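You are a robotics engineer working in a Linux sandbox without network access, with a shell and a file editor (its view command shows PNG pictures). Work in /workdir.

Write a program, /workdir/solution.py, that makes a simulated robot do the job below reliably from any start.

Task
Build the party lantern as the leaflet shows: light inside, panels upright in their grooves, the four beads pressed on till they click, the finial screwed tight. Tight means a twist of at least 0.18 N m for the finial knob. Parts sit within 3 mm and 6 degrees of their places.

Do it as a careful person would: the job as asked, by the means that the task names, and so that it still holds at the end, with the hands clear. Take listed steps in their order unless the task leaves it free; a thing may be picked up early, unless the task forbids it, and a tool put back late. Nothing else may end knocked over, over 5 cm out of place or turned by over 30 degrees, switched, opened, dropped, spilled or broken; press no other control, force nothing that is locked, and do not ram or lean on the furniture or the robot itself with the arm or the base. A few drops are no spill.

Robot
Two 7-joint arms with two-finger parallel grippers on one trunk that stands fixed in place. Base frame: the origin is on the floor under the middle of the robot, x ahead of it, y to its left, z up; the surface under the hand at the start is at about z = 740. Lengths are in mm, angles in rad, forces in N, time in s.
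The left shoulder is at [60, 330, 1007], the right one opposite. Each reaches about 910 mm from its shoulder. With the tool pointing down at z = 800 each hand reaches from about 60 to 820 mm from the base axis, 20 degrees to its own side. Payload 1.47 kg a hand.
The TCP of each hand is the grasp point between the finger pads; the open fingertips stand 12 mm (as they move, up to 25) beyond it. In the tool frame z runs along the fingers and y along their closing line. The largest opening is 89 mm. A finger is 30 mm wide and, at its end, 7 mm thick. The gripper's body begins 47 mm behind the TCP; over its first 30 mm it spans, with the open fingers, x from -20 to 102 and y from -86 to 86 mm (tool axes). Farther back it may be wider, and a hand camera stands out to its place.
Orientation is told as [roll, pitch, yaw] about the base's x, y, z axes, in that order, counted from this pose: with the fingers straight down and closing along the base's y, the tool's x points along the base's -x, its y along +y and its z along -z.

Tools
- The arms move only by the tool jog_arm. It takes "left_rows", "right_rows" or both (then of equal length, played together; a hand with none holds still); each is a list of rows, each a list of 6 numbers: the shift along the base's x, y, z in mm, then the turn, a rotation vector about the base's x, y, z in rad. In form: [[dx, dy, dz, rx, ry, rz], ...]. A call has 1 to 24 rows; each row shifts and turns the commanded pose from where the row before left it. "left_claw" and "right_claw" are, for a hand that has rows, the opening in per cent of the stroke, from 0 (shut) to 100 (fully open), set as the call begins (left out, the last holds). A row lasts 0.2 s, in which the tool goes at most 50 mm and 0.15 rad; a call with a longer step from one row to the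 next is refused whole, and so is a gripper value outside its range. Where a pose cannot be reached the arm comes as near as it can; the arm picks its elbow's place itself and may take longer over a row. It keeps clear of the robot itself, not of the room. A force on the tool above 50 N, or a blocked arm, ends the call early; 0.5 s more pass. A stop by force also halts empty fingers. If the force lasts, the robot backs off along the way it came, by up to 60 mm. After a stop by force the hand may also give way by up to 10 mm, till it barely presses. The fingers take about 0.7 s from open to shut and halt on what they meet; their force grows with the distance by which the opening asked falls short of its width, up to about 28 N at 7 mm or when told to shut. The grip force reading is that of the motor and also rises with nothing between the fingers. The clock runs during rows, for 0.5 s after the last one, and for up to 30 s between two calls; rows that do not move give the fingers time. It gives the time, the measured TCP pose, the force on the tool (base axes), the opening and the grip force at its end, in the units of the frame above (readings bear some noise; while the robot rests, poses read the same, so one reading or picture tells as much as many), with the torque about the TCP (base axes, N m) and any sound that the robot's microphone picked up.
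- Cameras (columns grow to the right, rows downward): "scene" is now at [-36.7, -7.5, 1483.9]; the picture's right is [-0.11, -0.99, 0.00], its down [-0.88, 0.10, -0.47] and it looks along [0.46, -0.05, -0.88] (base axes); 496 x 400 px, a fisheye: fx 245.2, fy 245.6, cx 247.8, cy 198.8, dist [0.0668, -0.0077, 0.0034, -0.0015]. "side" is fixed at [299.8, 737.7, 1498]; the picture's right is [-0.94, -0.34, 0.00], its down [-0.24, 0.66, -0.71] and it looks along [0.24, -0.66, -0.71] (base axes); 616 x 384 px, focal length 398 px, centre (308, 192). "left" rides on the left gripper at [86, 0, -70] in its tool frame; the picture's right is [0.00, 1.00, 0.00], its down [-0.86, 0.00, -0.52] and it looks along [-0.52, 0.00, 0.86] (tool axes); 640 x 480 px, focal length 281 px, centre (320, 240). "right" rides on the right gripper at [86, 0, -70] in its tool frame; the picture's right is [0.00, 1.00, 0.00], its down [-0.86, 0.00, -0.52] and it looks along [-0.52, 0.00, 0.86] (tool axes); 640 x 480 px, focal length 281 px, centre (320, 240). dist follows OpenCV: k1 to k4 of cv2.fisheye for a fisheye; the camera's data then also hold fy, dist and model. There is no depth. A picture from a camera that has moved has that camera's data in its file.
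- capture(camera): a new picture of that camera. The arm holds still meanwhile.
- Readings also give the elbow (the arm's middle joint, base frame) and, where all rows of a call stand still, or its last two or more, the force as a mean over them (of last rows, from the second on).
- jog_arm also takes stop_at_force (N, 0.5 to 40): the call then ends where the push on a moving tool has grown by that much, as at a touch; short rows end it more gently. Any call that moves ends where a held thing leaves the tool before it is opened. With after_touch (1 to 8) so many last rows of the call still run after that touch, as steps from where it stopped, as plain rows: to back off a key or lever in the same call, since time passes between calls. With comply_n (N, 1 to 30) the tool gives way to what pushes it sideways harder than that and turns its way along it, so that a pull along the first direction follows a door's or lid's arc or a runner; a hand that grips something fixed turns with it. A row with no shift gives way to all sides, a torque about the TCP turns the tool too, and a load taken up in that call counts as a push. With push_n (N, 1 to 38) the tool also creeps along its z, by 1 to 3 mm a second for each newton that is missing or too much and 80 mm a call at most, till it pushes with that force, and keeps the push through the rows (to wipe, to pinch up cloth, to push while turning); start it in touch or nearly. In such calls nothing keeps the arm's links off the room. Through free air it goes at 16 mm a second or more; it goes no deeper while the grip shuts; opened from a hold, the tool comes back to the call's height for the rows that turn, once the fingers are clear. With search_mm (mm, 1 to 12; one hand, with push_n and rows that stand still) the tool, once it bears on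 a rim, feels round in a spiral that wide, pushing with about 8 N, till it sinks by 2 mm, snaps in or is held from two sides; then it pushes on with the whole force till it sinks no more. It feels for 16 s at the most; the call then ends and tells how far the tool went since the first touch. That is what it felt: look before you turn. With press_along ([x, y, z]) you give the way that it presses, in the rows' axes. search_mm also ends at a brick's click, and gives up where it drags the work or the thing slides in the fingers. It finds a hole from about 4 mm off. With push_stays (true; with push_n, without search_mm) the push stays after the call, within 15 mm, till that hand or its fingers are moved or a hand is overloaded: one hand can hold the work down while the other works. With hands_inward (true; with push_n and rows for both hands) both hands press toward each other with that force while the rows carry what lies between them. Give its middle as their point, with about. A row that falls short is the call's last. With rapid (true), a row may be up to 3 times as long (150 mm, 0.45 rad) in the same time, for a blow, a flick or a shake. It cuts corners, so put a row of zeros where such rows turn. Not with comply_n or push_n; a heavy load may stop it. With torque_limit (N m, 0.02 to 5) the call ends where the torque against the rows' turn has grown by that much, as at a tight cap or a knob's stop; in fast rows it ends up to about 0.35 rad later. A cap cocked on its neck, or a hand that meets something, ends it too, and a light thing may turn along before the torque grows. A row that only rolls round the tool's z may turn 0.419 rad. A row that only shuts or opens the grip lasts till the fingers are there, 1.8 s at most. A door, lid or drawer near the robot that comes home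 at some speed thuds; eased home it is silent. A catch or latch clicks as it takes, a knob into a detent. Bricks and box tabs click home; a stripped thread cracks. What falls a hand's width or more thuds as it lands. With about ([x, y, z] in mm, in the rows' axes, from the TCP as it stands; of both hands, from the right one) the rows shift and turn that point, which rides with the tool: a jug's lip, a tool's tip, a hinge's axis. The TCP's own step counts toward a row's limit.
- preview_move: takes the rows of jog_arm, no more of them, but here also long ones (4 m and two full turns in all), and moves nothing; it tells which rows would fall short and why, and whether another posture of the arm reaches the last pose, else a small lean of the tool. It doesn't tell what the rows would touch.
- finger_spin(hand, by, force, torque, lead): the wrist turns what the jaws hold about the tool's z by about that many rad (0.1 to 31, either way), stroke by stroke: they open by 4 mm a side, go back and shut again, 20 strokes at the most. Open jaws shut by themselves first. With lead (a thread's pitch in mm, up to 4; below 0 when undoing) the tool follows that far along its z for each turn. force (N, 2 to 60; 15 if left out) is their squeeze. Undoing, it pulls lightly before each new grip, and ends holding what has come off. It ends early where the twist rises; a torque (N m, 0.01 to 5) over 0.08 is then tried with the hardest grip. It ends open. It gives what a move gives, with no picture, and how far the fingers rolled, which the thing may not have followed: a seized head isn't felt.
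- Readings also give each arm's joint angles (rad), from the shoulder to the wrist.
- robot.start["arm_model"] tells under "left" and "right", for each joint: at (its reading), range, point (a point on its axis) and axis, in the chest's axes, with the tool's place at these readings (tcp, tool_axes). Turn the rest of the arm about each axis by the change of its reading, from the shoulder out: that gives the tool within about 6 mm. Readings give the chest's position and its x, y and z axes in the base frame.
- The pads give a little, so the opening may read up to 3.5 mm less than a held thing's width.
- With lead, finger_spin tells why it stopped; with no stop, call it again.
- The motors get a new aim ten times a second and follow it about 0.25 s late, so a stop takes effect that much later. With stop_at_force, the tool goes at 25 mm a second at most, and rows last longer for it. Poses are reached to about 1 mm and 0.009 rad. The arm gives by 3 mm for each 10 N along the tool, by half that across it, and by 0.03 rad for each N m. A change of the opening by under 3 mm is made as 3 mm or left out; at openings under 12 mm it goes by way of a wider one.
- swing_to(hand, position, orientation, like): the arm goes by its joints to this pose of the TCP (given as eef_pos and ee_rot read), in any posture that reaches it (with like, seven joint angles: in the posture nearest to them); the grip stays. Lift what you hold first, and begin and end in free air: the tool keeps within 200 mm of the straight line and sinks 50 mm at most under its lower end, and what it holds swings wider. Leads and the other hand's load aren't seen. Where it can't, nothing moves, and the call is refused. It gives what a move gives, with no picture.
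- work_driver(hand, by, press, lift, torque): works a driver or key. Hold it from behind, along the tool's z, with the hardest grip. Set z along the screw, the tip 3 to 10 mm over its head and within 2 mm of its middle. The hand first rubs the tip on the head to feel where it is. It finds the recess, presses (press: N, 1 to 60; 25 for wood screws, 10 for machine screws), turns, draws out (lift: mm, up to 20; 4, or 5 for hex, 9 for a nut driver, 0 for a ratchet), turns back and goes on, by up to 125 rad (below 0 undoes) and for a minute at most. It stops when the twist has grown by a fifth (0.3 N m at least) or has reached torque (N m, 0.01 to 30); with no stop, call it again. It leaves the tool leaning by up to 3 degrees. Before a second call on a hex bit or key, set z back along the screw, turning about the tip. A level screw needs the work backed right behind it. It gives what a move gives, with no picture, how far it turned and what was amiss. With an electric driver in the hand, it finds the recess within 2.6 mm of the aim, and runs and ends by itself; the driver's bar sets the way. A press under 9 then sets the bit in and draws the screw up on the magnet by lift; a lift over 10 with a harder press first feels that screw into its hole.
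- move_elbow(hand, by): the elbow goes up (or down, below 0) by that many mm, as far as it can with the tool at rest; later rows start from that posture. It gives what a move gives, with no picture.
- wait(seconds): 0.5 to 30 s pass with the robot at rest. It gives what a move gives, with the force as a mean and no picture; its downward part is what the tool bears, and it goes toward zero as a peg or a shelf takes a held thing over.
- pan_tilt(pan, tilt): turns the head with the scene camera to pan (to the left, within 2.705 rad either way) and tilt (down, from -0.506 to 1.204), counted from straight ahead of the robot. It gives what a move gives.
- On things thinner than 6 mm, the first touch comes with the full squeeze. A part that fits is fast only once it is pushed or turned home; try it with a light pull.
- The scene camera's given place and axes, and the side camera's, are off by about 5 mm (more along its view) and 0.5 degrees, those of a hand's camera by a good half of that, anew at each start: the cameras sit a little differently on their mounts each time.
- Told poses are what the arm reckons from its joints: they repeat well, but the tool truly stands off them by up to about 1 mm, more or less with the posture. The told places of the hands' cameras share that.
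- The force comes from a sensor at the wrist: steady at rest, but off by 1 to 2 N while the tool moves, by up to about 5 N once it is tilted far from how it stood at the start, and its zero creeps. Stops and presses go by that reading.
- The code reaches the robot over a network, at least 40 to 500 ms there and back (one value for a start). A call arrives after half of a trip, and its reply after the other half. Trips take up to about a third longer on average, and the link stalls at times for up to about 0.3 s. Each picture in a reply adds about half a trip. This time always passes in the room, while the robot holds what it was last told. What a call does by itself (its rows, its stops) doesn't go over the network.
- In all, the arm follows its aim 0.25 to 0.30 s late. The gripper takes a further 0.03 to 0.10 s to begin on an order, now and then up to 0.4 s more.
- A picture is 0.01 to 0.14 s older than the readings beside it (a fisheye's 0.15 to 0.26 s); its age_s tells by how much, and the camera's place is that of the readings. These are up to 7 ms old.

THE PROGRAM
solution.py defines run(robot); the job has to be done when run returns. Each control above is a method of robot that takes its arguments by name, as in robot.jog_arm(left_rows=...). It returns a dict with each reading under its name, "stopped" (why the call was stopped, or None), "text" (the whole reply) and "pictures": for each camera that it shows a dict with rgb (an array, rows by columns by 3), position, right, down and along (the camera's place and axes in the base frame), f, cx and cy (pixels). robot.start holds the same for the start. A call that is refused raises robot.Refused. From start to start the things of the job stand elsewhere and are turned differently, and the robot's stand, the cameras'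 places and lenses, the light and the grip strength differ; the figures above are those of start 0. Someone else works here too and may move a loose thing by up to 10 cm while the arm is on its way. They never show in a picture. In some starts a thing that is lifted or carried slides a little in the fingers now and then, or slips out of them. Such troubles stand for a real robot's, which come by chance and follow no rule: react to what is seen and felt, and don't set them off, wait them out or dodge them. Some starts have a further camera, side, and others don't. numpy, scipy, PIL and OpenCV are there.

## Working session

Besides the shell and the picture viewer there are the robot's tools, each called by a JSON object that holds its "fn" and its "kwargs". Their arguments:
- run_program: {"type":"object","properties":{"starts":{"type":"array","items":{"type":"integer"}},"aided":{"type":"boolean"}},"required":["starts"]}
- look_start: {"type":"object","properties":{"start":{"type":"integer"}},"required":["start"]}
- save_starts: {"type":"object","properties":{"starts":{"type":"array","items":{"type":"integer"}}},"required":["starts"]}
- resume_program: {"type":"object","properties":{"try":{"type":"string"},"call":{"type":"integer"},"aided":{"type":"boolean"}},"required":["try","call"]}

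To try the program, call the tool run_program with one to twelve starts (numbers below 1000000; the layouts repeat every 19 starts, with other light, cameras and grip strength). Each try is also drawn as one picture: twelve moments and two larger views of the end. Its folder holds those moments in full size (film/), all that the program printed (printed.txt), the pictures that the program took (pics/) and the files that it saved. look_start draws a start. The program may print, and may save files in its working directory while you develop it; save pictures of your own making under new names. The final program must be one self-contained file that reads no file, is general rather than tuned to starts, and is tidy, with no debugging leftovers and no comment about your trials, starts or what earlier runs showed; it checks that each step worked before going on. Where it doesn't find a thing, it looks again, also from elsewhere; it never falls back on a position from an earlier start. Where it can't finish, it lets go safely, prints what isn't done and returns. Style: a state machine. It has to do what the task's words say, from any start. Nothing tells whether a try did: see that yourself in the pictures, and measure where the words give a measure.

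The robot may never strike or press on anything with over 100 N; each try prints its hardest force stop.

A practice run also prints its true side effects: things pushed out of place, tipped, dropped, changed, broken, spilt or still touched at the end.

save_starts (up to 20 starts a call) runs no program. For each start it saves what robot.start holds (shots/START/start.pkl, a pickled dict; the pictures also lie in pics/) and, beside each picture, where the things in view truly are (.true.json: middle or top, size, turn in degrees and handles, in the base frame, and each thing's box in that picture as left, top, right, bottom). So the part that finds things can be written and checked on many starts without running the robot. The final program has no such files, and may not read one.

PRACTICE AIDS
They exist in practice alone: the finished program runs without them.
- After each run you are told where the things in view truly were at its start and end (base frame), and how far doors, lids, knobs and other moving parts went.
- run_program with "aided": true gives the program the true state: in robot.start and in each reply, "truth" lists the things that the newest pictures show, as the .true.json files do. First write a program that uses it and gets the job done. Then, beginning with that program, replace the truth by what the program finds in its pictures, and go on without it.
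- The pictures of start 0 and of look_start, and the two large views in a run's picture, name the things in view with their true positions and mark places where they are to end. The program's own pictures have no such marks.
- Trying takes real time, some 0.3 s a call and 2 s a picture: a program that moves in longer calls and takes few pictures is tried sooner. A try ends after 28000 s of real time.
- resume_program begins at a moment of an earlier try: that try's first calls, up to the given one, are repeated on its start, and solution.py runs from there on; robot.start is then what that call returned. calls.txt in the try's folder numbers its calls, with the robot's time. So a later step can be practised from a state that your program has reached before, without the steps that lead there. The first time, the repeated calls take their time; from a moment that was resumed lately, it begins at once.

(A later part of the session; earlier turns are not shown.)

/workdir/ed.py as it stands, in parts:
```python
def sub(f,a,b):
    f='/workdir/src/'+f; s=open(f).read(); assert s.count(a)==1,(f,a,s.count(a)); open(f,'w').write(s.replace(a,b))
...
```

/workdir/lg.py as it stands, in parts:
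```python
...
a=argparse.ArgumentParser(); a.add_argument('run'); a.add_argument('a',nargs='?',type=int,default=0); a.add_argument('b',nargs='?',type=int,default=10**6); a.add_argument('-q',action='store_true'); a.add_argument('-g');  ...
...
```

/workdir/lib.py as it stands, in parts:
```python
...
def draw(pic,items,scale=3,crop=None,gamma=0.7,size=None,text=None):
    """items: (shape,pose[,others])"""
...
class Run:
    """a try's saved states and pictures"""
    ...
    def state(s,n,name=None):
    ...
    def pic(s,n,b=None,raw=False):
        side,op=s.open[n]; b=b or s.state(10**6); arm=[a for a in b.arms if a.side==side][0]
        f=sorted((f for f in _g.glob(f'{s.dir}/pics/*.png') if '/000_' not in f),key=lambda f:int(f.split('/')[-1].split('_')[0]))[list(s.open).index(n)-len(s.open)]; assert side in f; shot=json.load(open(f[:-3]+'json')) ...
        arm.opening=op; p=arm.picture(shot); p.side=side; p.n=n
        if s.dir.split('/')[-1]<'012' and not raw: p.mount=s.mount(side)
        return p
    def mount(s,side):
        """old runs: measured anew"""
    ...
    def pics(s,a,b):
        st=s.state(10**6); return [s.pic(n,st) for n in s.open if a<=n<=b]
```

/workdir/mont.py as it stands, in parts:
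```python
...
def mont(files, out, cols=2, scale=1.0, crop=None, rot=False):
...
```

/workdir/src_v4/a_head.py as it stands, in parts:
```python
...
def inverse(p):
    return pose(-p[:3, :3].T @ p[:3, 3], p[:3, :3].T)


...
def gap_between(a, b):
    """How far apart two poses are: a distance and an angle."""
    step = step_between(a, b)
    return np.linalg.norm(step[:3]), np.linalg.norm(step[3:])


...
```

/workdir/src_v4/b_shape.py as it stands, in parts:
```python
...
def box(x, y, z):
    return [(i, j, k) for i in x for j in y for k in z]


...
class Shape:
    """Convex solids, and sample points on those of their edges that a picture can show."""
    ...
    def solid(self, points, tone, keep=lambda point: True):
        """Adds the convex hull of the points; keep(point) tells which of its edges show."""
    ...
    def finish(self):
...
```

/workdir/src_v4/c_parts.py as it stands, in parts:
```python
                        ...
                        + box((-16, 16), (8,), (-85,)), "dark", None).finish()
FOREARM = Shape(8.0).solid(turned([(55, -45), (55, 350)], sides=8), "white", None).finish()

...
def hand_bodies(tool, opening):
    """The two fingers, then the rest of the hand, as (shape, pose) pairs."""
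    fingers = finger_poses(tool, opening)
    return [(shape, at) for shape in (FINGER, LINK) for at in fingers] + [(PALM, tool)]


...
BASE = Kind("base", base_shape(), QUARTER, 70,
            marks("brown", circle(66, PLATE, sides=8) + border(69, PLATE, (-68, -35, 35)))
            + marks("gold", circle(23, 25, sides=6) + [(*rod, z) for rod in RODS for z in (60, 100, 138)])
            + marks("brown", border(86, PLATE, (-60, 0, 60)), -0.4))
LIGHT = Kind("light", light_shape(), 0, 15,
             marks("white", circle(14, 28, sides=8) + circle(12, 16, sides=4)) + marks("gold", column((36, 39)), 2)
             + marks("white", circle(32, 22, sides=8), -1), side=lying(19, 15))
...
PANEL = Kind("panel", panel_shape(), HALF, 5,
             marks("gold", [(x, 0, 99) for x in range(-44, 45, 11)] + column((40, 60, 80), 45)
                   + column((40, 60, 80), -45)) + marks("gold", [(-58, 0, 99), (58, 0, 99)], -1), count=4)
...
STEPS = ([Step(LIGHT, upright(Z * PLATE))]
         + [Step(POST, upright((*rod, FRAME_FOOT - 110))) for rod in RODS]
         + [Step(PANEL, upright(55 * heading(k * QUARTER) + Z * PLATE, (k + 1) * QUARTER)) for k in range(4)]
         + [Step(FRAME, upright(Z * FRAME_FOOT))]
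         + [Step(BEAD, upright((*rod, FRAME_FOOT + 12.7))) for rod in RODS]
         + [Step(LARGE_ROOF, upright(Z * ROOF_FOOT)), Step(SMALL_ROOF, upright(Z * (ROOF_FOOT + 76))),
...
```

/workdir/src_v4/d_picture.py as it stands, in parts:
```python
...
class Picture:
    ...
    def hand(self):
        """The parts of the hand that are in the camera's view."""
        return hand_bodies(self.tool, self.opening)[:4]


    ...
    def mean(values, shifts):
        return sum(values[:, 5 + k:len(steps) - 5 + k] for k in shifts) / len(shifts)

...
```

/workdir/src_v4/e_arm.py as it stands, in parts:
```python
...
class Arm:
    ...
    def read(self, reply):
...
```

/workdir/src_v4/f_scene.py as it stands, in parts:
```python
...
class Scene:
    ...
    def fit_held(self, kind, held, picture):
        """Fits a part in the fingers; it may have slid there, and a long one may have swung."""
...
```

```bash
cd /workdir; python3 lg.py 017_start24 130 345 -q -w 150 | grep -v "^ *\(track\|settled\|error\|held\)" | cut -c1-150 | head -70; cat > tt.py <<'EOF'
from lib import *
r=Run('017_start24'); b=r.state(100,'check')
ims=[]
for p in r.pics(97,104)[:3]:
    ims.append(draw(p,[(LIGHT.shape,b.scene.base@STEPS[0].place,[(BASE.shape,b.scene.base)])],size=400,gamma=1,text=str(p.n)))
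mont(ims,'v/a.png',3)
EOF
python3 tt.py
```

```text
# 017_start24
 inspected light (365.7,-12.7,770.9 y178.5 t2.1) 0.45 0.82 headroom 21.15
 plan light right 1.13 lean 0.00 0.00 (365.5,-11.5,803.9 y178.5 t2.1) (364.8,-12.6,801.9 y179.9 t0.2) ok
 TROUBLE the light was not found
 found light (365.3,-15.5,768.3 y2.0 t3.4) 0.74
 inspected light (364.7,-12.6,770.4 y0.3 t0.9) 0.85 0.87 headroom 21.09
 plan light left 1.05 lean 0.00 0.00 (365.1,-13.0,803.4 y90.3 t0.9) (364.8,-12.6,801.9 y89.9 t0.2) ok
 lantern (364.6,-13.0,748.2 y-0.2 t0.1) 0.89 546
219 L[0 0 -135.9 0 0 0]x11 saf=6 -> t393.7 [364.1 -14.1 803.1] [-0.005 0 1.6] F[-0.5 0.8 0.4] T[-0.06 -0.03 0] o37.6 STOP stopped in row 11 (left hand
 lowered 1.18 [-0.5 0.8 0.4]
 lantern (364.7,-12.9,748.2 y-0.2 t0.1) 0.88 410
 checked (-0.3,0.3,1.0 y-0.1 t0.4) 0.92 115
 plan post left 0.72 lean 0.00 0.00 (430.0,106.9,852.0 y90.6 t0.0) (420.0,42.1,863.0 y89.8 t0.1) ok
 lantern (364.5,-12.8,748.2 y-0.2 t0.1) 0.86 601
 lowered -1.22 [-0.7 1.1 2.5]
 lantern (364.9,-13.8,748.1 y-0.8 t0.0) 0.81 497
 checked (0.2,0.4,-1.5 y1.0 t0.5) 0.86 167
 plan post left 0.65 lean 0.00 0.00 (310.0,105.6,852.0 y90.6 t0.0) (310.7,42.0,863.0 y89.2 t0.0) ok
 lantern (364.9,-13.8,748.2 y-0.7 t0.1) 0.86 717
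 lowered -1.23 [-1.0 1.2 2.8]
 lantern (364.6,-14.1,748.3 y-0.4 t0.1) 0.86 655
 checked (0.1,-0.4,-1.6 y0.4 t0.5) 0.88 166
 plan post left 0.17 lean 0.00 0.00 (370.0,106.2,852.0 y90.6 t0.0) (309.4,-68.7,863.3 y89.6 t0.1) ok
 lantern (364.7,-13.8,748.1 y-0.4 t0.0) 0.89 628
 lowered -0.61 [-1.7 2.8 4.6]
 lantern (364.7,-14.2,748.2 y-0.2 t0.1) 0.91 701
 checked (0.1,-0.0,-0.4 y0.5 t0.2) 0.87 175
 plan post left 0.22 lean 0.00 0.00 (490.0,107.5,852.0 y90.6 t0.0) (419.7,-69.4,863.1 y89.8 t0.1) ok
 lantern (364.5,-13.7,748.0 y-0.2 t0.0) 0.86 696
 lowered -0.68 [-1.7 2.2 3.7]
 lantern (364.8,-13.9,748.3 y-0.3 t0.0) 0.89 833
 checked (-0.2,-0.2,-1.1 y-0.1 t0.4) 0.89 134
 plan panel left 1.22 lean 0.00 1.12 (428.6,236.8,841.5 y90.6 t0.0) (419.8,-14.2,860.9 y89.7 t0.0) ok
 lantern (364.6,-14.3,747.9 y-0.3 t0.1) 0.85 862
 crept [0 0] 94.08 [-0.7 0.6 -0.1] [-0.08 -0.11 -0.01]
316 L[0 0 -96.6 0 0 0]x6 saf=6 -> t538.2 [420.1 -17.3 862.5] [0 -0.004 1.6] F[-0.7 0.7 0.4] T[-0.11 -0.1 -0.01] o3.6 STOP stopped in row 6 (left hand)
 lowered 0.88 [-0.7 0.7 0.4]
 lantern (364.4,-14.1,748.3 y-0.3 t0.1) 0.82 1104
 checked (-0.0,-0.5,0.6 y-0.3 t0.1) 0.98 147
 plan panel left 1.43 lean 0.00 1.12 (368.6,236.2,841.5 y90.6 t0.0) (364.9,40.9,860.9 y179.7 t0.1) ok
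 lantern (364.4,-14.7,748.6 y-0.3 t0.1) 0.77 922
 crept [0 0] 94.77 [-0.7 0.5 -0.3] [-0.08 -0.11 -0.01]
337 L[0 0 -97.3 0 0 0]x6 saf=6 -> t574.8 [365.5 39.4 861.3] [-0.002 0.002 3.1] F[-0.6 1.1 0.6] T[-0.14 -0.16 -0.01] o3.6 STOP stopped in row 6 (left h
 lowered 0.27 [-0.6 1.1 0.6]
 lantern (364.4,-14.3,748.3 y-0.3 t0.2) 0.78 1176
 checked (0.0,-0.0,0.0 y0.3 t0.2) 0.98 149
 plan panel left 0.71 lean 0.00 0.00 (308.6,235.6,825.5 y-89.4 t0.0) (309.7,-14.1,844.9 y89.7 t0.2) ok
```

View /workdir/v/a.png

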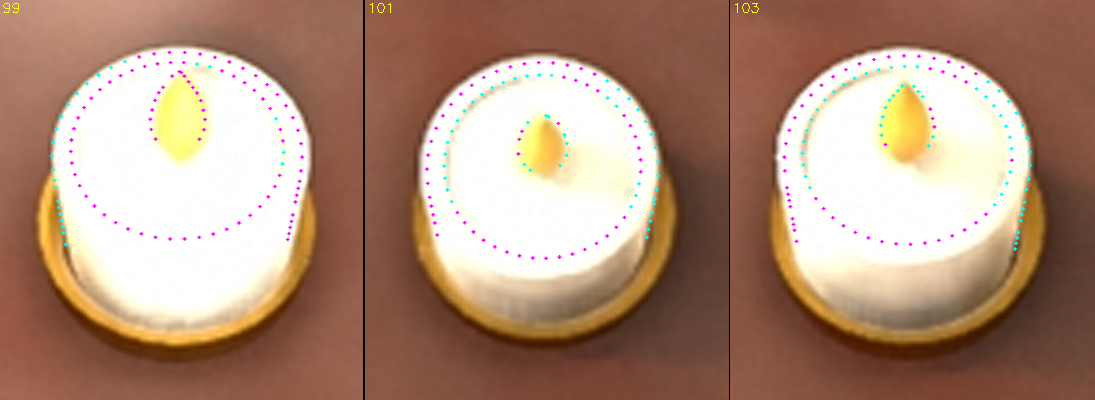

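View /workdir/runs/017_start24/film.png

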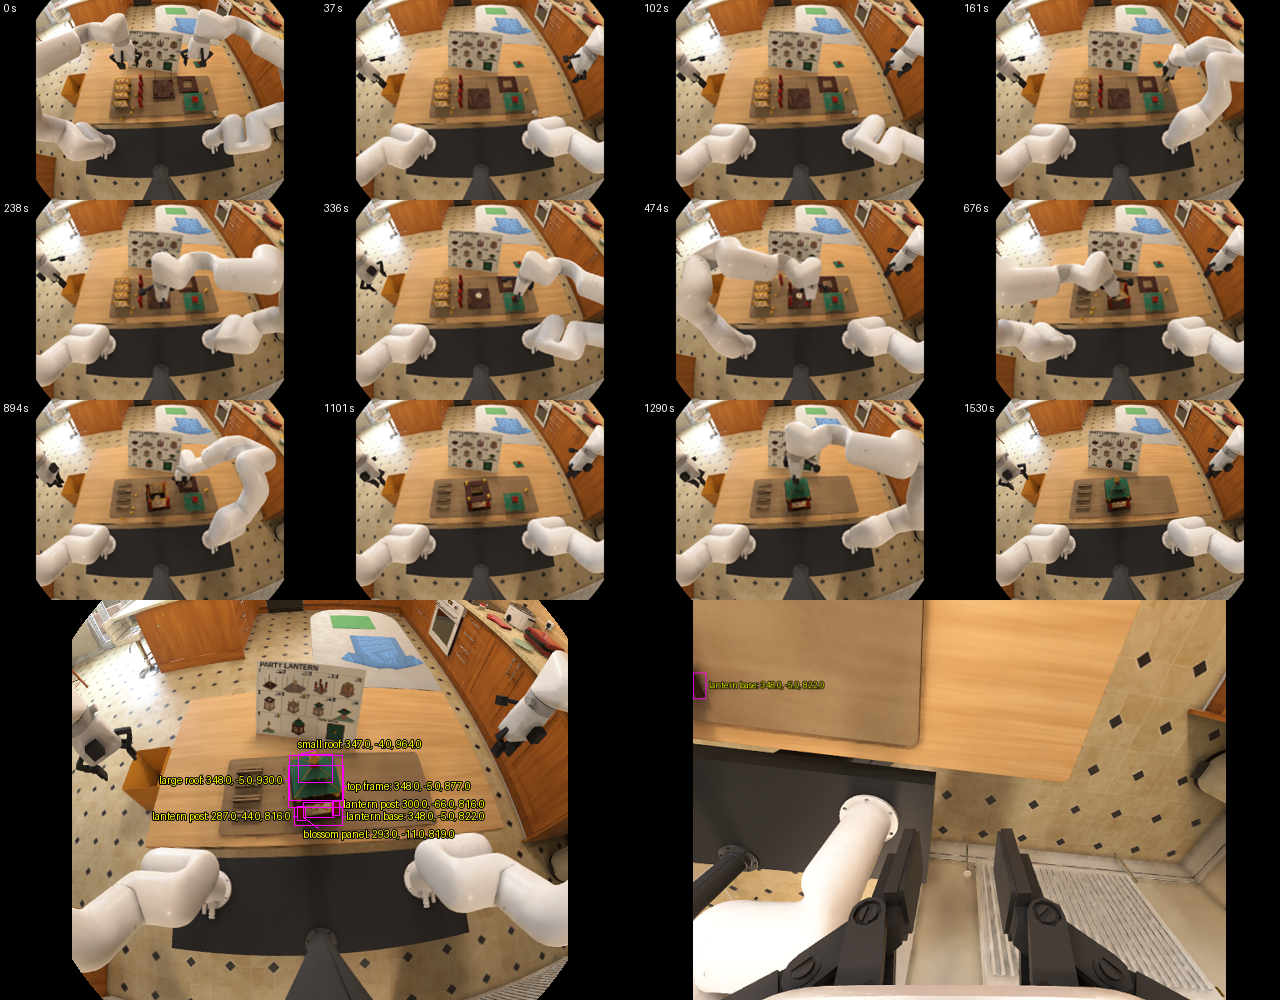

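```bash
cd /workdir; python3 lg.py 017_start24 346 420 -q -w 165 | cut -c1-165 | head -75; python3 lg.py 017_start24 660 760 -q -w 200 | grep -v "find lantern" | cut -c1-200 | head -40
```

```text
# 017_start24
 track panel (306.2,236.2,748.7 y89.4 t0.0) 0.44 277 moved 0.48
 held (-0.2,0.3,77.0 y-0.0 t0.1) 0.76 0.42 294
 held (-0.3,-0.1,77.6 y-0.0 t0.2) 0.76 0.49 291
 slid (-3.1,-0.4,87.7 y0.2 t0.2) 0.94 0.56 238
 lantern (364.4,-14.5,748.3 y-0.2 t0.1) 0.79 882
 error [0.042 -2.8 10.6 0.243 0.693 1.9]
 settled [0.15 -0.428 0.515 -2.0 0.006 -0.119]
 held (-3.1,-0.1,87.7 y0.0 t0.1) 0.82 0.57 204
 lantern (364.1,-14.4,748.2 y-0.2 t0.1) 0.77 827
 error [0.058 -0.152 0.048 0.466 0.793 1.8]
 settled [0.058 -0.152 0.048 0.466 0.793 1.8]
 crept [0 0] 94.56 [-0.6 0.7 -0.1] [-0.1 -0.1 -0.01]
360 L[0 0 -97.1 0 0 0]x6 saf=6 -> t613.0 [309.7 -18.6 946.9] [0 0 1.6] F[-0.7 1.0 0.8] T[-0.11 -0.09 -0.01] o3.6 STOP stopped in row 1 (left hand): the force on the 
 lowered 90.76 [-0.7 1.0 0.8]
361 L[0 0 -93.3 0 0 0]x6 saf=6 -> t614.2 [308.9 -18.2 946.5] [-0.004 0.004 1.6] F[-0.5 0.9 0.6] T[-0.15 -0.08 -0.01] o3.6 STOP stopped in row 1 (left hand): the forc
 lowered 90.35 [-0.5 0.9 0.6]
362 L[0 0 0 0 0 0]x2 push_n=10  search_mm=3 -> t631.5 [308.4 -16.2 943.2] [-0.007 0.012 1.6] F[0.4 1.4 5.7] T[-0.35 -0.11 0.03] o3.6 TEXT the left tool went since th
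 searched 87.03 [0.4 1.4 5.7]
363 L[0 0 -89.5 0 0 0]x6 saf=6 -> t632.6 [308.0 -16.0 942.7] [-0.005 0.007 1.6] F[-0.8 1.1 -0.2] T[-0.06 -0.09 -0.02] o3.6 STOP stopped in row 1 (left hand): the for
 lowered 86.54 [-0.8 1.1 -0.2]
364 L[0 0 0 0 0 0]x2 push_n=10  search_mm=3 -> t640.2 [308.0 -5.6 933.2] [-0.012 0.159 1.6] F[-0.5 0.5 0.1] T[-0.08 -0.07 0] o3.6 STOP stopped in row 2 (left hand): 
 searched 77.68 [-0.5 0.5 0.1]
365 L[0 0 -80.2 0 0 0]x5 saf=6 -> t641.3 [308.5 -5.6 932.9] [-0.012 0.157 1.6] F[-0.7 1.4 0.8] T[-0.11 -0.02 -0.01] o3.6 STOP stopped in row 1 (left hand): the force
 lowered 77.36 [-0.7 1.4 0.8]
366 L[0 0 0 0 0 0]x2 push_n=10  search_mm=3 -> t657.8 [306.1 -2.7 926.0] [-0.028 0.234 1.5] F[-0.6 0.1 0.1] T[-0.11 -0.07 0.01] o3.6 STOP stopped in row 2 (left hand
 searched 71.57 [-0.6 0.1 0.1]
367 L[0 0 -74.1 0 0 0]x5 saf=6 -> t659.0 [306.3 -2.7 926.0] [-0.026 0.236 1.5] F[-1.1 0.6 1.0] T[-0.13 -0.01 -0.04] o3.6 STOP stopped in row 1 (left hand): the force
 lowered 71.60 [-1.1 0.6 1.0]
368 L[0 0 0 0 0 0]x2 push_n=10  search_mm=3 -> t676.2 [303.9 0.3 922.1] [-0.039 0.26 1.5] F[-2.0 4.0 8.8] T[-0.36 0.01 -0.13] o3.6 TEXT the left tool went since the 
 searched 68.18 [-2.0 4.0 8.8]
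369 L[0 0 -70.7 0 0 0]x5 saf=6 -> t677.4 [303.5 0.1 921.9] [-0.038 0.257 1.5] F[-0.8 0.6 1.5] T[-0.21 -0.04 -0.01] o3.6 STOP stopped in row 1 (left hand): the force 
 lowered 67.92 [-0.8 0.6 1.5]
370 L[0 0 0 0 0 0]x2 push_n=10  search_mm=3 -> t690.7 [306.4 3.7 909.8] [-0.056 0.36 1.5] F[0 0.2 0.8] T[-0.09 -0.04 0.02] o3.6 STOP stopped in row 2 (left hand): it
 searched 58.33 [0 0.2 0.8]
371 L[0 0 -60.8 0 0 0]x5 saf=6 -> t691.8 [306.7 3.7 909.7] [-0.054 0.359 1.5] F[-0.6 0.7 1.1] T[-0.13 -0.04 0.01] o3.6 STOP stopped in row 1 (left hand): the force o
 lowered 58.19 [-0.6 0.7 1.1]
372 L[0 0 0 0 0 0]x2 push_n=10  search_mm=3 -> t709.1 [312.1 5.9 906.9] [-0.051 0.389 1.4] F[-6.3 -4.6 9.5] T[-0.3 0.19 -0.26] o3.6 TEXT the left tool went since the
 searched 56.25 [-6.3 -4.6 9.5]
 TROUBLE the panel stops 56 mm short of its place
 held (-3.2,-0.5,87.7 y0.0 t0.3) 0.64 0.26 241
 slid (8.4,-0.5,90.1 y-0.0 t10.3) 0.79 0.52 238
 lantern (361.6,-13.2,749.5 y1.2 t0.1) 0.19 840
 find lantern (354.3,-5.2,748.1 y9.0 t0.0) 0.79 (341.1,23.4,750.8 y-15.3 t0.4) 0.18 (397.4,117.6,741.0 y-44.4 t0.1) 0.09 (369.0,21.4,749.9 y-36.7 t1.0) 0.16
 lantern (354.2,-5.2,748.1 y9.0 t0.0) 0.79 915
 error [-10.5 11.0 3.1 170.7 24.3 150.7]
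 held (8.6,-0.7,88.6 y0.1 t10.6) 0.85 0.38 251
 slid (1.7,-0.5,112.9 y-0.2 t1.2) 0.78 0.66 166
 lantern (354.3,-5.3,748.5 y9.0 t0.0) 0.79 976
 error [1.0 -12.1 22.8 -170.3 -15.2 -11.2]
 held (1.6,-0.2,113.1 y-0.4 t1.2) 0.81 0.60 213
 lantern (354.4,-5.0,748.5 y9.0 t0.0) 0.78 828
 error [-0.474 -1.7 1.0 -12.5 3.6 -12.5]
 settled [0.104 0.273 1.2 4.2 1.7 -5.0]
 crept [0 0] 95.05 [-0.7 0.5 -0.4] [-0.07 -0.12 -0.01]
386 L[0 0 -97.6 0 0 0]x6 saf=6 -> t737.9 [299.9 -15.3 954.5] [0 -0.016 1.7] F[-0.9 1.0 0.6] T[-0.05 -0.14 -0.01] o3.6 STOP stopped in row 1 (left hand): the force on
 lowered 72.75 [-0.9 1.0 0.6]
387 L[0 0 -75.3 0 0 0]x5 saf=6 -> t739.1 [300.0 -15.6 954.1] [0 -0.017 1.7] F[-0.9 0.8 0.1] T[-0.05 -0.13 -0.01] o3.6 STOP stopped in row 1 (left hand): the force on
 lowered 72.35 [-0.9 0.8 0.1]
388 L[0 0 0 0 0 0]x2 push_n=10  search_mm=3 -> t745.6 [303.3 -12.3 928.8] [0.002 0.011 1.7] F[-0.9 0.8 0.4] T[-0.13 -0.14 -0.01] o3.6 STOP stopped in row 2 (left han
 searched 47.09 [-0.9 0.8 0.4]
389 L[0 0 -49.6 0 0 0]x5 saf=6 -> t746.6 [303.7 -12.6 928.8] [0.002 0.012 1.7] F[-0.6 0.7 0.6] T[-0.12 -0.11 -0.01] o3.6 STOP stopped in row 1 (left hand): the force
 lowered 47.09 [-0.6 0.7 0.6]
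390 L[0 0 0 0 0 0]x2 push_n=10  search_mm=3 -> t753.2 [302.6 -7.8 923.2] [-0.002 0.094 1.8] F[-0.6 0.8 0.7] T[-0.14 -0.1 0] o3.6 STOP stopped in row 2 (left hand): i
 searched 42.11 [-0.6 0.8 0.7]
391 L[0 0 -44.6 0 0 0]x4 saf=6 -> t754.3 [302.9 -8.1 922.7] [-0.002 0.094 1.8] F[-0.8 0.9 0.5] T[-0.13 -0.08 -0.01] o3.6 STOP stopped in row 1 (left hand): the force
 lowered 41.61 [-0.8 0.9 0.5]
392 L[0 0 0 0 0 0]x2 push_n=10  search_mm=3 -> t761.5 [301.5 -4.5 916.1] [-0.009 0.159 1.7] F[-0.2 0.4 0.2] T[-0.08 -0.08 -0.01] o3.6 STOP stopped in row 2 (left han
 searched 36.05 [-0.2 0.4 0.2]
393 L[0 0 -38.6 0 0 0]x4 saf=6 -> t762.6 [301.7 -4.5 916.1] [-0.009 0.157 1.7] F[-0.9 1.0 0.6] T[-0.13 -0.11 -0.01] o3.6 STOP stopped in row 1 (left hand): the force
 lowered 36.01 [-0.9 1.0 0.6]
394 L[0 0 0 0 0 0]x2 push_n=10  search_mm=3 -> t777.8 [308.0 -23.8 859.1] [-0.014 0.01 1.7] F[0 -2.5 2.6] T[0.15 -0.08 -0.03] o3.6 TEXT the left tool went since the 
 searched -22.60 [0 -2.5 2.6]
 lowered -22.60 [0 -2.5 2.6]
 lantern (354.1,-4.7,748.7 y9.6 t0.0) 0.24 1065
# 017_start24
 plan finial right 0.04 lean 0.00 0.00 (430.4,-318.0,776.3 y124.4 t0.0) (348.4,-3.3,1004.2 y-173.4 t0.0) ok
 track finial (430.5,-317.0,749.0 y4.8 t0.0) 0.76 76 moved 0.98
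 track finial (430.2,-317.4,749.3 y5.7 t0.0) 0.64 88 moved 0.45
 held (-0.2,-0.0,26.3 y-0.0 t0.0) 0.79 0.70 85
 held (0.4,-0.0,26.1 y0.0 t0.0) 0.71 0.61 85
 slid (1.2,0.0,25.1 y-0.0 t0.0) 0.78 0.71 86
 lantern (348.5,-3.5,749.0 y6.6 t0.2) 0.89 446
 error [-1.4 0.562 -0.374 -1.2 -0.385 3.7]
 settled [-0.278 -0.395 -0.706 -2.0 -0.225 2.7]
674 R[0 0 -19.2 0 0 0]x10 saf=6 -> t1228.0 [347.6 -3.4 1010.3] [0 0 -3.0] F[0.4 -0.2 1.1] T[-0.03 0.07 0] o25.6 STOP stopped in row 8 (right hand): the force on the tool changed by as muc
 lowered 7.81 [0.4 -0.2 1.1]
675 finger_spin hand=right by=31 force=20 torque=0.08 lead=1.25 -> t1290.5 [347.1 -3.8 1008.7] [-0.003 -0.005 1.3] F[0.6 0 0.7] T[0.01 0.1 0] o38.8 TEXT fingers rolled: 17.628 / strokes: 7
 spun 6.20 [0.6 0 0.7]
676 finger_spin hand=right by=31 force=20 torque=0.08 lead=1.25 -> t1351.2 [347.3 -3.7 1006.4] [-0.012 -0.001 1.2] F[0.6 -0.4 0.6] T[0.06 0.1 0.01] o38.8 TEXT fingers rolled: 15.882 / strokes: 6
 spun 3.91 [0.6 -0.4 0.6]
677 finger_spin hand=right by=31 force=20 torque=0.08 lead=1.25 -> t1385.1 [347.2 -4.1 1007.2] [0.01 0.009 -2.0] F[0.6 -0.2 0.5] T[0.02 0.1 0] o38.4 STOP the twist at the wrist rose to the torque aske
 spun 4.72 [0.6 -0.2 0.5]
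679 R[0 0 0 0 0 -0.432]x24 torque_limit=0.25 push_n=4  -> t1388.3 [347.7 -3.9 1007.1] [0.014 0.012 -2.1] F[0.7 -0.1 0.9] T[0 0.08 0.03] o25.2 STOP stopped in row 5 (right hand): the torque grew by the
 lantern (348.4,-3.3,749.1 y5.3 t0.2) 0.72 469
 checked (0.1,0.4,-0.0 y0.0 t0.2) 0.49 76
 lantern (348.2,-4.3,749.6 y5.3 t0.3) 0.77 446
 checked (0.2,0.7,1.2 y-0.1 t0.2) 0.43 75
 inspected finial (348.4,-3.1,977.8 y-118.9 t1.7) 0.55 0.73 headroom 228.54
 plan finial right 0.24 lean 0.00 0.00 (347.9,-3.7,1005.2 y-88.9 t1.7) (347.5,-3.4,1005.5 y-84.7 t0.3) ok
 track finial (348.5,-3.2,977.8 y-118.9 t1.7) 0.51 75 moved 0.09
 track finial (348.2,-3.2,978.1 y-118.5 t1.7) 0.72 87 moved 0.26
 held (-0.6,0.3,26.9 y0.0 t0.0) 0.73 0.70 76
 held (-0.5,0.3,26.7 y0.0 t0.0) 0.73 0.67 76
 lantern (350.2,-3.4,749.5 y6.6 t0.0) 0.41 450
 lantern (347.3,-5.5,750.9 y8.9 t0.3) 0.27 449
 TROUBLE the lantern is not in view
 held (-0.4,0.3,26.7 y0.0 t0.0) 0.73 0.67 76
 lantern (348.8,-6.3,750.2 y9.6 t0.2) 0.33 448
 lantern (345.5,-13.8,749.1 y6.9 t0.1) 0.24 451
 TROUBLE the lantern is not in view
 held (-0.3,0.2,26.6 y0.0 t0.0) 0.72 0.70 76
750 R[0 0 -52.7 0 0 0]x5 saf=4 -> t1521.5 [347.6 -3.5 1009.3] [0.019 0.023 -1.6] F[0.4 0.1 -1.6] T[-0.03 0.14 0.02] o25.2 STOP stopped in row 5 (right hand): the force on the tool changed by as muc
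```

```bash
cd /workdir; cat > tt.py <<'EOF'
from lib import *
ims=[]
for name,n in (('017_start24',352),('017_start24',355),('017_start24',379),('017_start49',202),('017_start53',201),('017_start37',190)):
    r=Run(name); b=r.state(n+3,'line_up') if n!=352 else r.state(n,'carry'); 
    n=max(k for k in r.open if k<=n); p=r.pic(n); b0=r.state(n,'carry')
    held=b0.held
    im=draw(p,[(PANEL.shape,p.tool@held)],crop=[240,60,400,480],scale=1.6,gamma=0.8,text=f'{name[-2:]} {n} {held[2,3]:.0f}')
    ims.append(im)
mont(ims,'v/a.png',6)
EOF
python3 tt.py; cat t12.py | head -40
```

```text
"""held parts: collects cases"""
from lib import *
import re
H=pickle.load(open('/tmp/held.pkl','rb')); R={}; out=[]
for h in H:
    r=R.get(h['run']) or R.setdefault(h['run'],Run(h['run']))
    b=r.state(h['n']-1); kind=b.thing.kind; g=r.state(h['grasp'],'grasp'); 
    p=r.pic(h['n'],b); pg=r.pic(h['grasp'],b); plan=b.plan
    held=inverse(plan.hold.tool)
    part=kind.nearest(g.thing.pose,plan.pick.part)
    gs=step_between(held,inverse(pg.tool)@part)
    h['held']=nudged(held,gs*[0,0,1,0,1,0]); h['lean']=plan.hold.lean; h['true']=None
    for t in h['truth']:
        m=re.search(r'\[(.*)\] y(\S+) t(\S+)',t); c=np.array(eval(m[1]))
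        if np.linalg.norm(c-apply(p.tool@held,kind.shape.middle))<40: h['true']=(c,float(m[3]))
pickle.dump(H,open('/tmp/held2.pkl','wb'))
```

View /workdir/v/a.png

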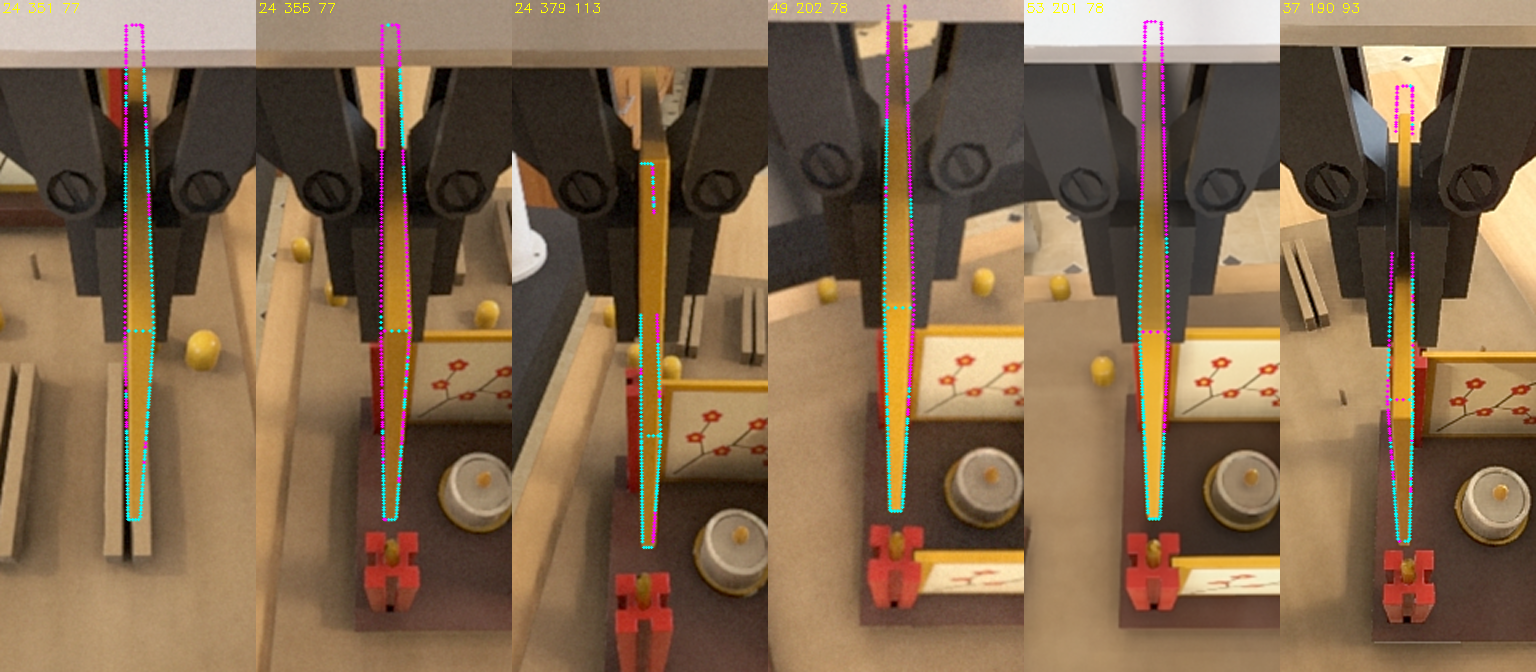

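```bash
cd /workdir; cat > tt.py <<'EOF'
from lib import *
import glob
for d in sorted(glob.glob('runs/017_*'))[:12]:
    r=Run(d[5:]); ns=[n for n in r.open if n>40]; out=[]
    b=r.state(10**6)
    for side in ('left','right'):
        ps=[r.pic(n,b) for n in ns if r.open[n][0]==side][:8]
        if not ps: continue
        g=np.mean([p.rgb[380:,180:240].mean(2).mean(1)+p.rgb[380:,400:460].mean(2).mean(1) for p in ps],0)
        row=380+np.argmax(np.diff(g))+0.5; p=ps[0]
        ray=p.mount[:3,:3]@np.r_[0,(row-p.centre[1])/p.focal,1]; c=p.mount[:3,3]
        out.append('%s row %.0f z@22: %.1f x@-47: %.1f'%(side,row,(c+ray*(22-c[0])/ray[0])[2],(c+ray*(-47-c[2])/ray[2])[0]))
    print(d[9:],out)
EOF
python3 tt.py; cat t13.py | head -30
```

```text
start24 ['left row 448 z@22: -47.4 x@-47: 21.1', 'right row 462 z@22: -45.6 x@-47: 25.6']
start26 ['left row 458 z@22: -45.7 x@-47: 25.3', 'right row 416 z@22: -33.2 x@-47: 48.9']
start27 ['left row 468 z@22: -45.8 x@-47: 25.4', 'right row 442 z@22: -45.8 x@-47: 24.9']
start33 ['left row 472 z@22: -45.7 x@-47: 25.6', 'right row 462 z@22: -45.4 x@-47: 26.2']
start35 ['left row 476 z@22: -45.6 x@-47: 26.2', 'right row 454 z@22: -45.4 x@-47: 25.9']
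start36 ['left row 464 z@22: -45.6 x@-47: 25.7', 'right row 436 z@22: -45.5 x@-47: 25.4']
start37 ['left row 450 z@22: -45.5 x@-47: 25.8', 'right row 456 z@22: -45.8 x@-47: 25.1']
start39 ['left row 456 z@22: -45.6 x@-47: 25.6', 'right row 462 z@22: -47.6 x@-47: 20.3']
start48 ['left row 438 z@22: -45.5 x@-47: 25.4', 'right row 476 z@22: -47.8 x@-47: 19.6']
start49 ['left row 466 z@22: -45.5 x@-47: 26.1', 'right row 432 z@22: -45.4 x@-47: 25.4']
start51 ['left row 460 z@22: -45.7 x@-47: 25.4', 'right row 440 z@22: -45.4 x@-47: 25.7']
start53 ['left row 440 z@22: -45.4 x@-47: 25.6', 'right row 440 z@22: -45.6 x@-47: 25.3']
"""held parts: plain and disturbed"""
from lib import *
K={k.name:k for k in GRIPS}; rng=np.random.default_rng(0); R={}
for name in sys.argv[1].split(','):
    kind=K[name]; H=[h for h in pickle.load(open('/tmp/held2.pkl','rb')) if h['kind']==name]; H=H[::max(1,len(H)//int(sys.argv[2]))]
    touch=tip_reach(GRIPS[kind].width)-8; tot=Counter(); L=[]
    for h in H:
        r=R.get(h['run']) or R.setdefault(h['run'],Run(h['run'])); b=r.state(h['n']-1); p=r.pic(h['n'],b); b.scene.loose=[t for t in b.scene.loose if t is not b.thing]
        f=b.scene.fit_held(kind,h['held'],p); mid=apply(f.pose,kind.shape.middle); tag='%s %d %s lean%.0f'%(h['run'][9:],h['n'],h['st'],math.degrees(h['lean']))
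        s=step_between(h['held'],inverse(p.tool)@f.pose); st='seat' if h['st']=='seat' else 'air'; tot[st]+=1; L.append(f.level_support)
        if h['true']:
            e=(mid-h['true'][0])@p.tool[:3,:3]; dt=math.degrees(tilt_of(f.pose))-h['true'][1]
            if abs(e[0])>2.6 or abs(e[2])>2.6 or abs(dt)>3.1: print(name,tag,'WRONG',e,'tilt err %.1f'%dt,'moved',s[[0,2]],'sw%.0f'%(s[4]*1e3),'s%.2f l%.2f'%(f.support,f.level_support)); tot[st+' wrong']+=1; continue
        if st=='seat': continue
        slide,swing=rng.uniform(0,14 if kind in (POST,PANEL) else 6),rng.uniform(-.3,.3)*(rng.random()<.5)*(kind in (POST,PANEL)); pivot=p.tool@pose(Z*touch)
        guess=inverse(p.tool)@pivot@pose(axes=turn(Y*swing))@inverse(raised(pivot,-slide))@f.pose
        g=b.scene.fit_held(kind,guess,p); d=step_between(inverse(p.tool)@f.pose,inverse(p.tool)@g.pose)
        if abs(d[0])>1.3 or abs(d[2])>3 or abs(d[4])>.035: tot['missed']+=1; print(name,tag,'slide %.0f swing %.2f'%(slide,swing),'miss',d[[0,2]],'%.0f'%(d[4]*1e3),'right s%.2f l%.2f got s%.2f l%.2f'%(f.support,f.level_support,g.support,g.level_support))
    print('##',name,dict(tot),'level',np.percentile(L,[5,25,50,75]))
```

```bash
cd /workdir; cat > e2.py <<'EOF'
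from ed import *
sub('b_shape.py','''FOREARM = Shape''','''CUFF = Shape(20.0).solid(box((-29, 29), (-52, 52), (-60, -46.5)), "white", None).finish()     # the palm's edge, in view
FOREARM = Shape''')
sub('d_picture.py','return hand_bodies(self.tool, self.opening)[:4]','return [*hand_bodies(self.tool, self.opening)[:4], (CUFF, self.tool)]')
EOF
python3 e2.py; cat > t16.py <<'EOF'
"""held panels/posts of a batch, fitted from the pose at the grasp"""
from lib import *
import glob,re
for d in sorted(glob.glob('runs/'+sys.argv[1])):
    r=Run(d[5:]); L=open(d+'/log.txt').read().split('\n'); n=0; cases=[]; cur=None
    for l in L:
        m=re.match(r'(\d+) ',l)
        if m: n=int(m[1])
        m=re.match(r'== (\w+) call (\d+) clock \d+ real \d+ cpu \d+ (.*) (\d+) tries',l)
        if m and m[1]=='grasp': cur=dict(kind=m[3],g=int(m[2]),ns=[],low=[],old=[]); cases.append(cur)
        if re.match(r'\s+held ',l): cur['ns'].append(n)
        m=re.match(r'\s+(held|slid) \(([-\d.]+),[-\d.]+,([-\d.]+)',l)
        if m: cur['z']=float(m[3])
        m=re.match(r'\s+lowered (\S+)',l)
        if m: cur['low'].append(float(m[1]))
    for c in cases:
        if c['kind'] not in sys.argv[2] or not c['low']: continue
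        b=r.state(c['ns'][0],'carry'); kind=b.thing.kind; held=inverse(b.plan.hold.tool); out=[]; flag=False
        true=c['z']+c['low'][-1]
        for n in c['ns']:
            b.scene.base=r.state(n+3).scene.base if n>c['ns'][0] else b.scene.base
            p=r.pic(n,b); f=b.scene.fit_held(kind,held,p); h=inverse(p.tool)@f.pose
            out.append('(%.1f,%.1f t%.1f s%.2f l%.2f)'%(h[0,3],h[2,3],math.degrees(gap_between(h,held)[1]),f.support,f.level_support)); flag|=abs(h[2,3]-true)>2.5
        if flag or '-v' in sys.argv: print(d[9:],c['ns'],'plan(%.0f,%.0f)'%(held[0,3],held[2,3]),'true z %.1f'%true,*out[:4])
EOF
time python3 t16.py '017_*' panel
```

```text
start24 [351, 355, 357, 376, 379, 382] plan(0,77) true z 90.5 (-1.6,82.8 t1.4 s0.83 l0.69) (-3.0,87.6 t0.3 s0.94 l0.55) (-3.0,87.7 t0.2 s0.95 l0.59) (1.7,111.5 t0.2 s0.75 l0.57)
start24 [414, 417] plan(20,93) true z 86.2 (16.6,89.9 t0.3 s0.92 l0.37) (27.7,91.3 t7.3 s0.81 l0.59)
start24 [439, 442, 444] plan(0,77) true z 84.9 (-4.8,88.4 t3.3 s0.85 l0.59) (-0.8,77.3 t0.1 s0.65 l0.52) (-0.8,77.4 t0.1 s0.63 l0.51)
start26 [206, 209] plan(0,77) true z 80.9 (-0.4,77.9 t0.5 s0.83 l0.73) (0.7,78.0 t0.3 s0.64 l0.74)
start36 [138, 141] plan(0,93) true z 99.3 (-1.1,92.3 t0.2 s0.87 l0.64) (-1.7,98.5 t0.4 s0.94 l0.62)
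start37 [186, 190] plan(0,93) true z 104.2 (-0.1,92.7 t0.1 s0.93 l0.70) (-0.0,99.8 t0.2 s0.93 l0.73)
start39 [205, 208] plan(0,77) true z 80.8 (-0.0,78.1 t0.6 s0.74 l0.70) (-0.0,78.3 t0.5 s0.71 l0.71)
start51 [198, 201] plan(0,77) true z 82.7 (-0.2,78.0 t0.2 s0.73 l0.68) (-0.0,78.0 t0.3 s0.68 l0.78)
start53 [198, 201, 203] plan(0,77) true z 79.7 (-0.9,77.6 t0.2 s0.81 l0.53) (-1.9,82.8 t1.4 s0.71 l0.80) (-1.9,82.8 t1.4 s0.69 l0.79)Traceback (most recent call last):
  File "/workdir/e2.py", line 2, in <module>
    sub('b_shape.py','''FOREARM = Shape''','''CUFF = Shape(20.0).solid(box((-29, 29), (-52, 52), (-60, -46.5)), "white", None).finish()     # the palm's edge, in view
    ~~~^^^^^^^^^^^^^^^^^^^^^^^^^^^^^^^^^^^^^^^^^^^^^^^^^^^^^^^^^^^^^^^^^^^^^^^^^^^^^^^^^^^^^^^^^^^^^^^^^^^^^^^^^^^^^^^^^^^^^^^^^^^^^^^^^^^^^^^^^^^^^^^^^^^^^^^^^^^^^^^
    FOREARM = Shape''')
    ^^^^^^^^^^^^^^^^^^^
  File "/workdir/ed.py", line 2, in sub
    f='/workdir/src/'+f; s=open(f).read(); assert s.count(a)==1,(f,a,s.count(a)); open(f,'w').write(s.replace(a,b))
                                                  ^^^^^^^^^^^^^
AssertionError: ('/workdir/src/b_shape.py', 'FOREARM = Shape', 0)

real	0m28.242s
user	0m28.137s
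sys	0m0.292s
```

```bash
cd /workdir; sed -i "s/sub('b_shape.py'/sub('c_parts.py'/" e2.py; python3 e2.py; python3 t16.py '017_*' panel; python3 lg.py 017_start51 198 208 -w 150 | cut -c1-150;  python3 lg.py 017_start26 206 216 -w 150 | cut -c1-150; python3 lg.py 017_start37 186 197 -q -w 150 | cut -c1-150
```

```text
start24 [351, 355, 357, 376, 379, 382] plan(0,77) true z 90.5 (-0.3,77.1 t0.1 s0.84 l0.57) (-0.2,77.2 t0.1 s0.86 l0.65) (-0.2,77.1 t0.1 s0.86 l0.59) (1.1,113.4 t0.3 s0.75 l0.49)
start24 [414, 417] plan(20,93) true z 86.2 (16.6,89.9 t0.3 s0.92 l0.37) (27.7,91.3 t7.3 s0.81 l0.59)
start24 [439, 442, 444] plan(0,77) true z 84.9 (-1.1,78.4 t0.2 s0.72 l0.66) (-0.8,77.3 t0.1 s0.74 l0.71) (-0.8,77.3 t0.1 s0.73 l0.69)
start26 [206, 209] plan(0,77) true z 80.9 (-0.1,76.6 t0.4 s0.87 l0.64) (0.8,78.1 t0.2 s0.69 l0.69)
start36 [138, 141] plan(0,93) true z 99.3 (-1.1,92.3 t0.2 s0.87 l0.64) (-1.7,98.5 t0.4 s0.94 l0.62)
start37 [186, 190] plan(0,93) true z 104.2 (-0.1,92.7 t0.1 s0.93 l0.70) (-0.0,99.8 t0.2 s0.93 l0.73)
start39 [205, 208] plan(0,77) true z 80.8 (-0.8,83.0 t1.8 s0.86 l0.69) (0.1,77.5 t0.3 s0.76 l0.65)
start51 [198, 201] plan(0,77) true z 82.7 (-1.5,84.6 t1.8 s0.88 l0.73) (0.1,77.6 t0.2 s0.72 l0.72)
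# 017_start51
 held (-0.5,-0.2,78.2 y0.1 t0.1) 0.72 0.55 292
 slid (-0.4,-0.4,82.0 y0.1 t1.4) 0.85 0.66 290
== carry call 198 clock 402 real 1757 cpu 56 panel 9 tries 1
199 L[99.8 -327.8 105.4 0.017 0.025 1.4]x17 -> t407.8 [507.7 -32.3 1000.3] [0.003 -0.022 3.0] F[0.1 -0.3 -0.2] T[0.06 0 -0.01] o3.6
200 L[0 0 -16.0 0 0 0]x1 saf=6 -> t409.4 [507.6 -32.2 984.5] [0.002 -0.021 3.0] F[-0.4 -0.3 -0.4] T[0.05 -0.06 0] o3.6
== line_up call 200 clock 409 real 1797 cpu 56 panel 9 tries 1
 held (-0.9,-0.2,82.4 y0.1 t1.5) 0.74 0.79 288
 lantern (512.9,20.9,748.2 y-7.2 t0.2) 0.75 974
 error [1.7 -1.3 0.611 2.7 3.9 8.8]
202 L[1.7 -1.3 -0 -0 0 0.009]x1 -> t411.1 [509.3 -34.1 984.2] [0.002 -0.023 3.0] F[-0.5 -0.4 -0.4] T[0.05 -0.08 0] o3.6
203 L[-0.719 0 -0 0 0 -0]x1 -> t412.2 [508.1 -34.0 984.8] [0.002 -0.023 3.0] F[-0.5 -0.7 -0.6] T[0.11 -0.06 0] o3.6
 settled [0.481 0.317 -0.006 2.3 3.4 -1.0]
== enter call 203 clock 412 real 1816 cpu 56 panel 9 tries 1
204 L[0 0 -24.0 0 0 0]x24 saf=3 -> t417.9 [508.7 -33.7 960.9] [0.002 -0.023 3.0] F[-0.2 -0.5 -0.2] T[0.08 -0.05 0.01] o3.6
205 L[0 0 -16.0 0 0 0]x16 saf=3 -> t421.4 [508.2 -34.0 950.0] [0.002 -0.023 3.0] F[-0.1 -0.4 -0.4] T[0.07 0.01 -0.01] o3.6 STOP stopped in row 13 (lef
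 crept [0 0] 99.21 [-0.1 -0.4 -0.4] [0.07 0.01 -0.01]
206 L[0 0 -5.0 0 0 0]x5 saf=3 -> t423.3 [508.2 -34.0 945.7] [0.002 -0.023 3.0] F[-0.2 -0.3 0] T[0.06 -0.01 0] o3.6
 crept [0 0] 94.91 [-0.2 -0.3 0] [0.06 -0.01 0]
== seat call 206 clock 423 real 1901 cpu 56 panel 9 tries 1
207 L[0 0 -97.4 0 0 0]x6 saf=6 -> t428.9 [508.1 -33.7 851.1] [0.002 -0.019 3.0] F[-1.1 -0.2 0.7] T[0.06 -0.11 0] o3.6 STOP stopped in row 6 (left hand
 lowered 0.30 [-1.1 -0.2 0.7]
== release call 207 clock 429 real 1980 cpu 56 panel 9 tries 1
208 L[0 0 0 0 0 0]x1 c20.22 -> t430.1 [508.1 -33.7 851.1] [0.002 -0.019 3.0] F[0.1 -0.2 0] T[0.02 0.01 -0.01] o17.9
# 017_start26
 held (-0.5,0.6,77.9 y-0.1 t0.5) 0.83 0.73 239
== carry call 206 clock 376 real 1550 cpu 50 panel 9 tries 1
207 L[134.7 -339.0 101.2 0 -0 1.6]x18 -> t380.3 [441.7 -104.0 996.3] [0.005 0.002 3.1] F[-0.1 0.6 0.3] T[-0.09 -0.03 0] o3.5
208 L[0 0 -16.0 -0 0 0]x1 saf=6 -> t381.7 [442.0 -104.4 980.2] [0.003 0.002 3.1] F[0.3 0.5 0] T[-0.08 0.04 0.01] o3.5
== line_up call 208 clock 382 real 1597 cpu 50 panel 9 tries 1
 held (0.7,0.1,77.9 y-0.2 t0.3) 0.64 0.77 293
 lantern (439.7,-51.3,748.3 y0.5 t0.1) 0.78 928
 error [-2.0 -0.369 -0.405 4.0 1.7 11.2]
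210 L[-2.0 -0.008 0 0 -0 0.011]x1 -> t383.7 [440.1 -104.0 980.9] [0.005 0.002 -3.1] F[-0.1 0.3 -0.2] T[-0.05 -0.01 0] o3.5
211 L[0 -0.899 0 0 0 0]x1 -> t384.6 [439.6 -105.1 980.4] [0.003 0.002 -3.1] F[0 0.2 -0.2] T[-0.03 -0.01 0] o3.5
 settled [0.167 0.045 -0.443 3.0 2.0 -5.2]
== enter call 211 clock 385 real 1615 cpu 51 panel 9 tries 1
212 L[0 0 -24.0 0 0 0]x24 saf=3 -> t390.1 [439.7 -105.4 956.7] [0.003 0.002 -3.1] F[0 0.5 0.3] T[-0.09 0 0.01] o3.5
213 L[0 0 -16.0 0 0 0]x16 saf=3 -> t394.0 [440.0 -105.5 941.0] [0.003 0.002 -3.1] F[0.2 0.4 0.3] T[-0.06 0.02 0.01] o3.5
 crept [0 0] 95.04 [0.2 0.4 0.3] [-0.06 0.02 0.01]
== seat call 213 clock 394 real 1677 cpu 51 panel 9 tries 1
214 L[0 0 -97.5 0 0 0]x6 saf=6 -> t399.0 [440.4 -105.1 849.0] [0.005 0 -3.1] F[-0.3 0.2 1.1] T[-0.04 0.02 0.01] o3.5 STOP stopped in row 6 (left hand)
 lowered 3.04 [-0.3 0.2 1.1]
== release call 214 clock 399 real 1747 cpu 51 panel 9 tries 1
215 L[0 0 0 0 0 0]x1 c20.22 -> t400.2 [440.5 -105.1 848.9] [0.003 0 -3.1] F[0 0.3 0.5] T[-0.05 -0.01 0] o17.9
216 L[0 0 55.0 0 0 0]x2 -> t401.3 [439.6 -104.9 904.0] [0.005 0 -3.1] F[-0.2 0.4 0.8] T[-0.05 -0.03 0.01] o17.9
== check call 216 clock 401 real 1777 cpu 51 panel 9 tries 1
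# 017_start37
 held (-0.2,0.2,92.8 y-0.0 t0.1) 0.93 0.70 199
 held (0.4,-0.1,94.0 y0.0 t0.1) 0.69 0.04 200
 slid (-0.0,0.1,99.9 y-0.1 t0.2) 0.93 0.73 184
 lantern (436.5,33.9,748.2 y-20.2 t0.1) 0.79 854
 error [1.7 -0.126 6.3 -2.7 6.6 5.3]
 settled [-0.526 0.201 0.385 -0.694 -1.9 2.6]
 crept [0 0] 94.31 [-0.4 -0.2 -0.2] [0.04 -0.05 0]
194 L[0 0 -96.8 0 0 0]x6 saf=6 -> t346.7 [386.5 51.6 872.6] [0.002 0 1.2] F[-0.3 0.3 0.1] T[-0.04 -0.02 0] o3.5 STOP stopped in row 6 (left hand): the
 lowered 4.31 [-0.3 0.3 0.1]
 lantern (436.5,33.8,748.5 y-20.3 t0.1) 0.74 1094
 checked (0.1,0.0,0.8 y-0.1 t0.5) 0.98 148
```

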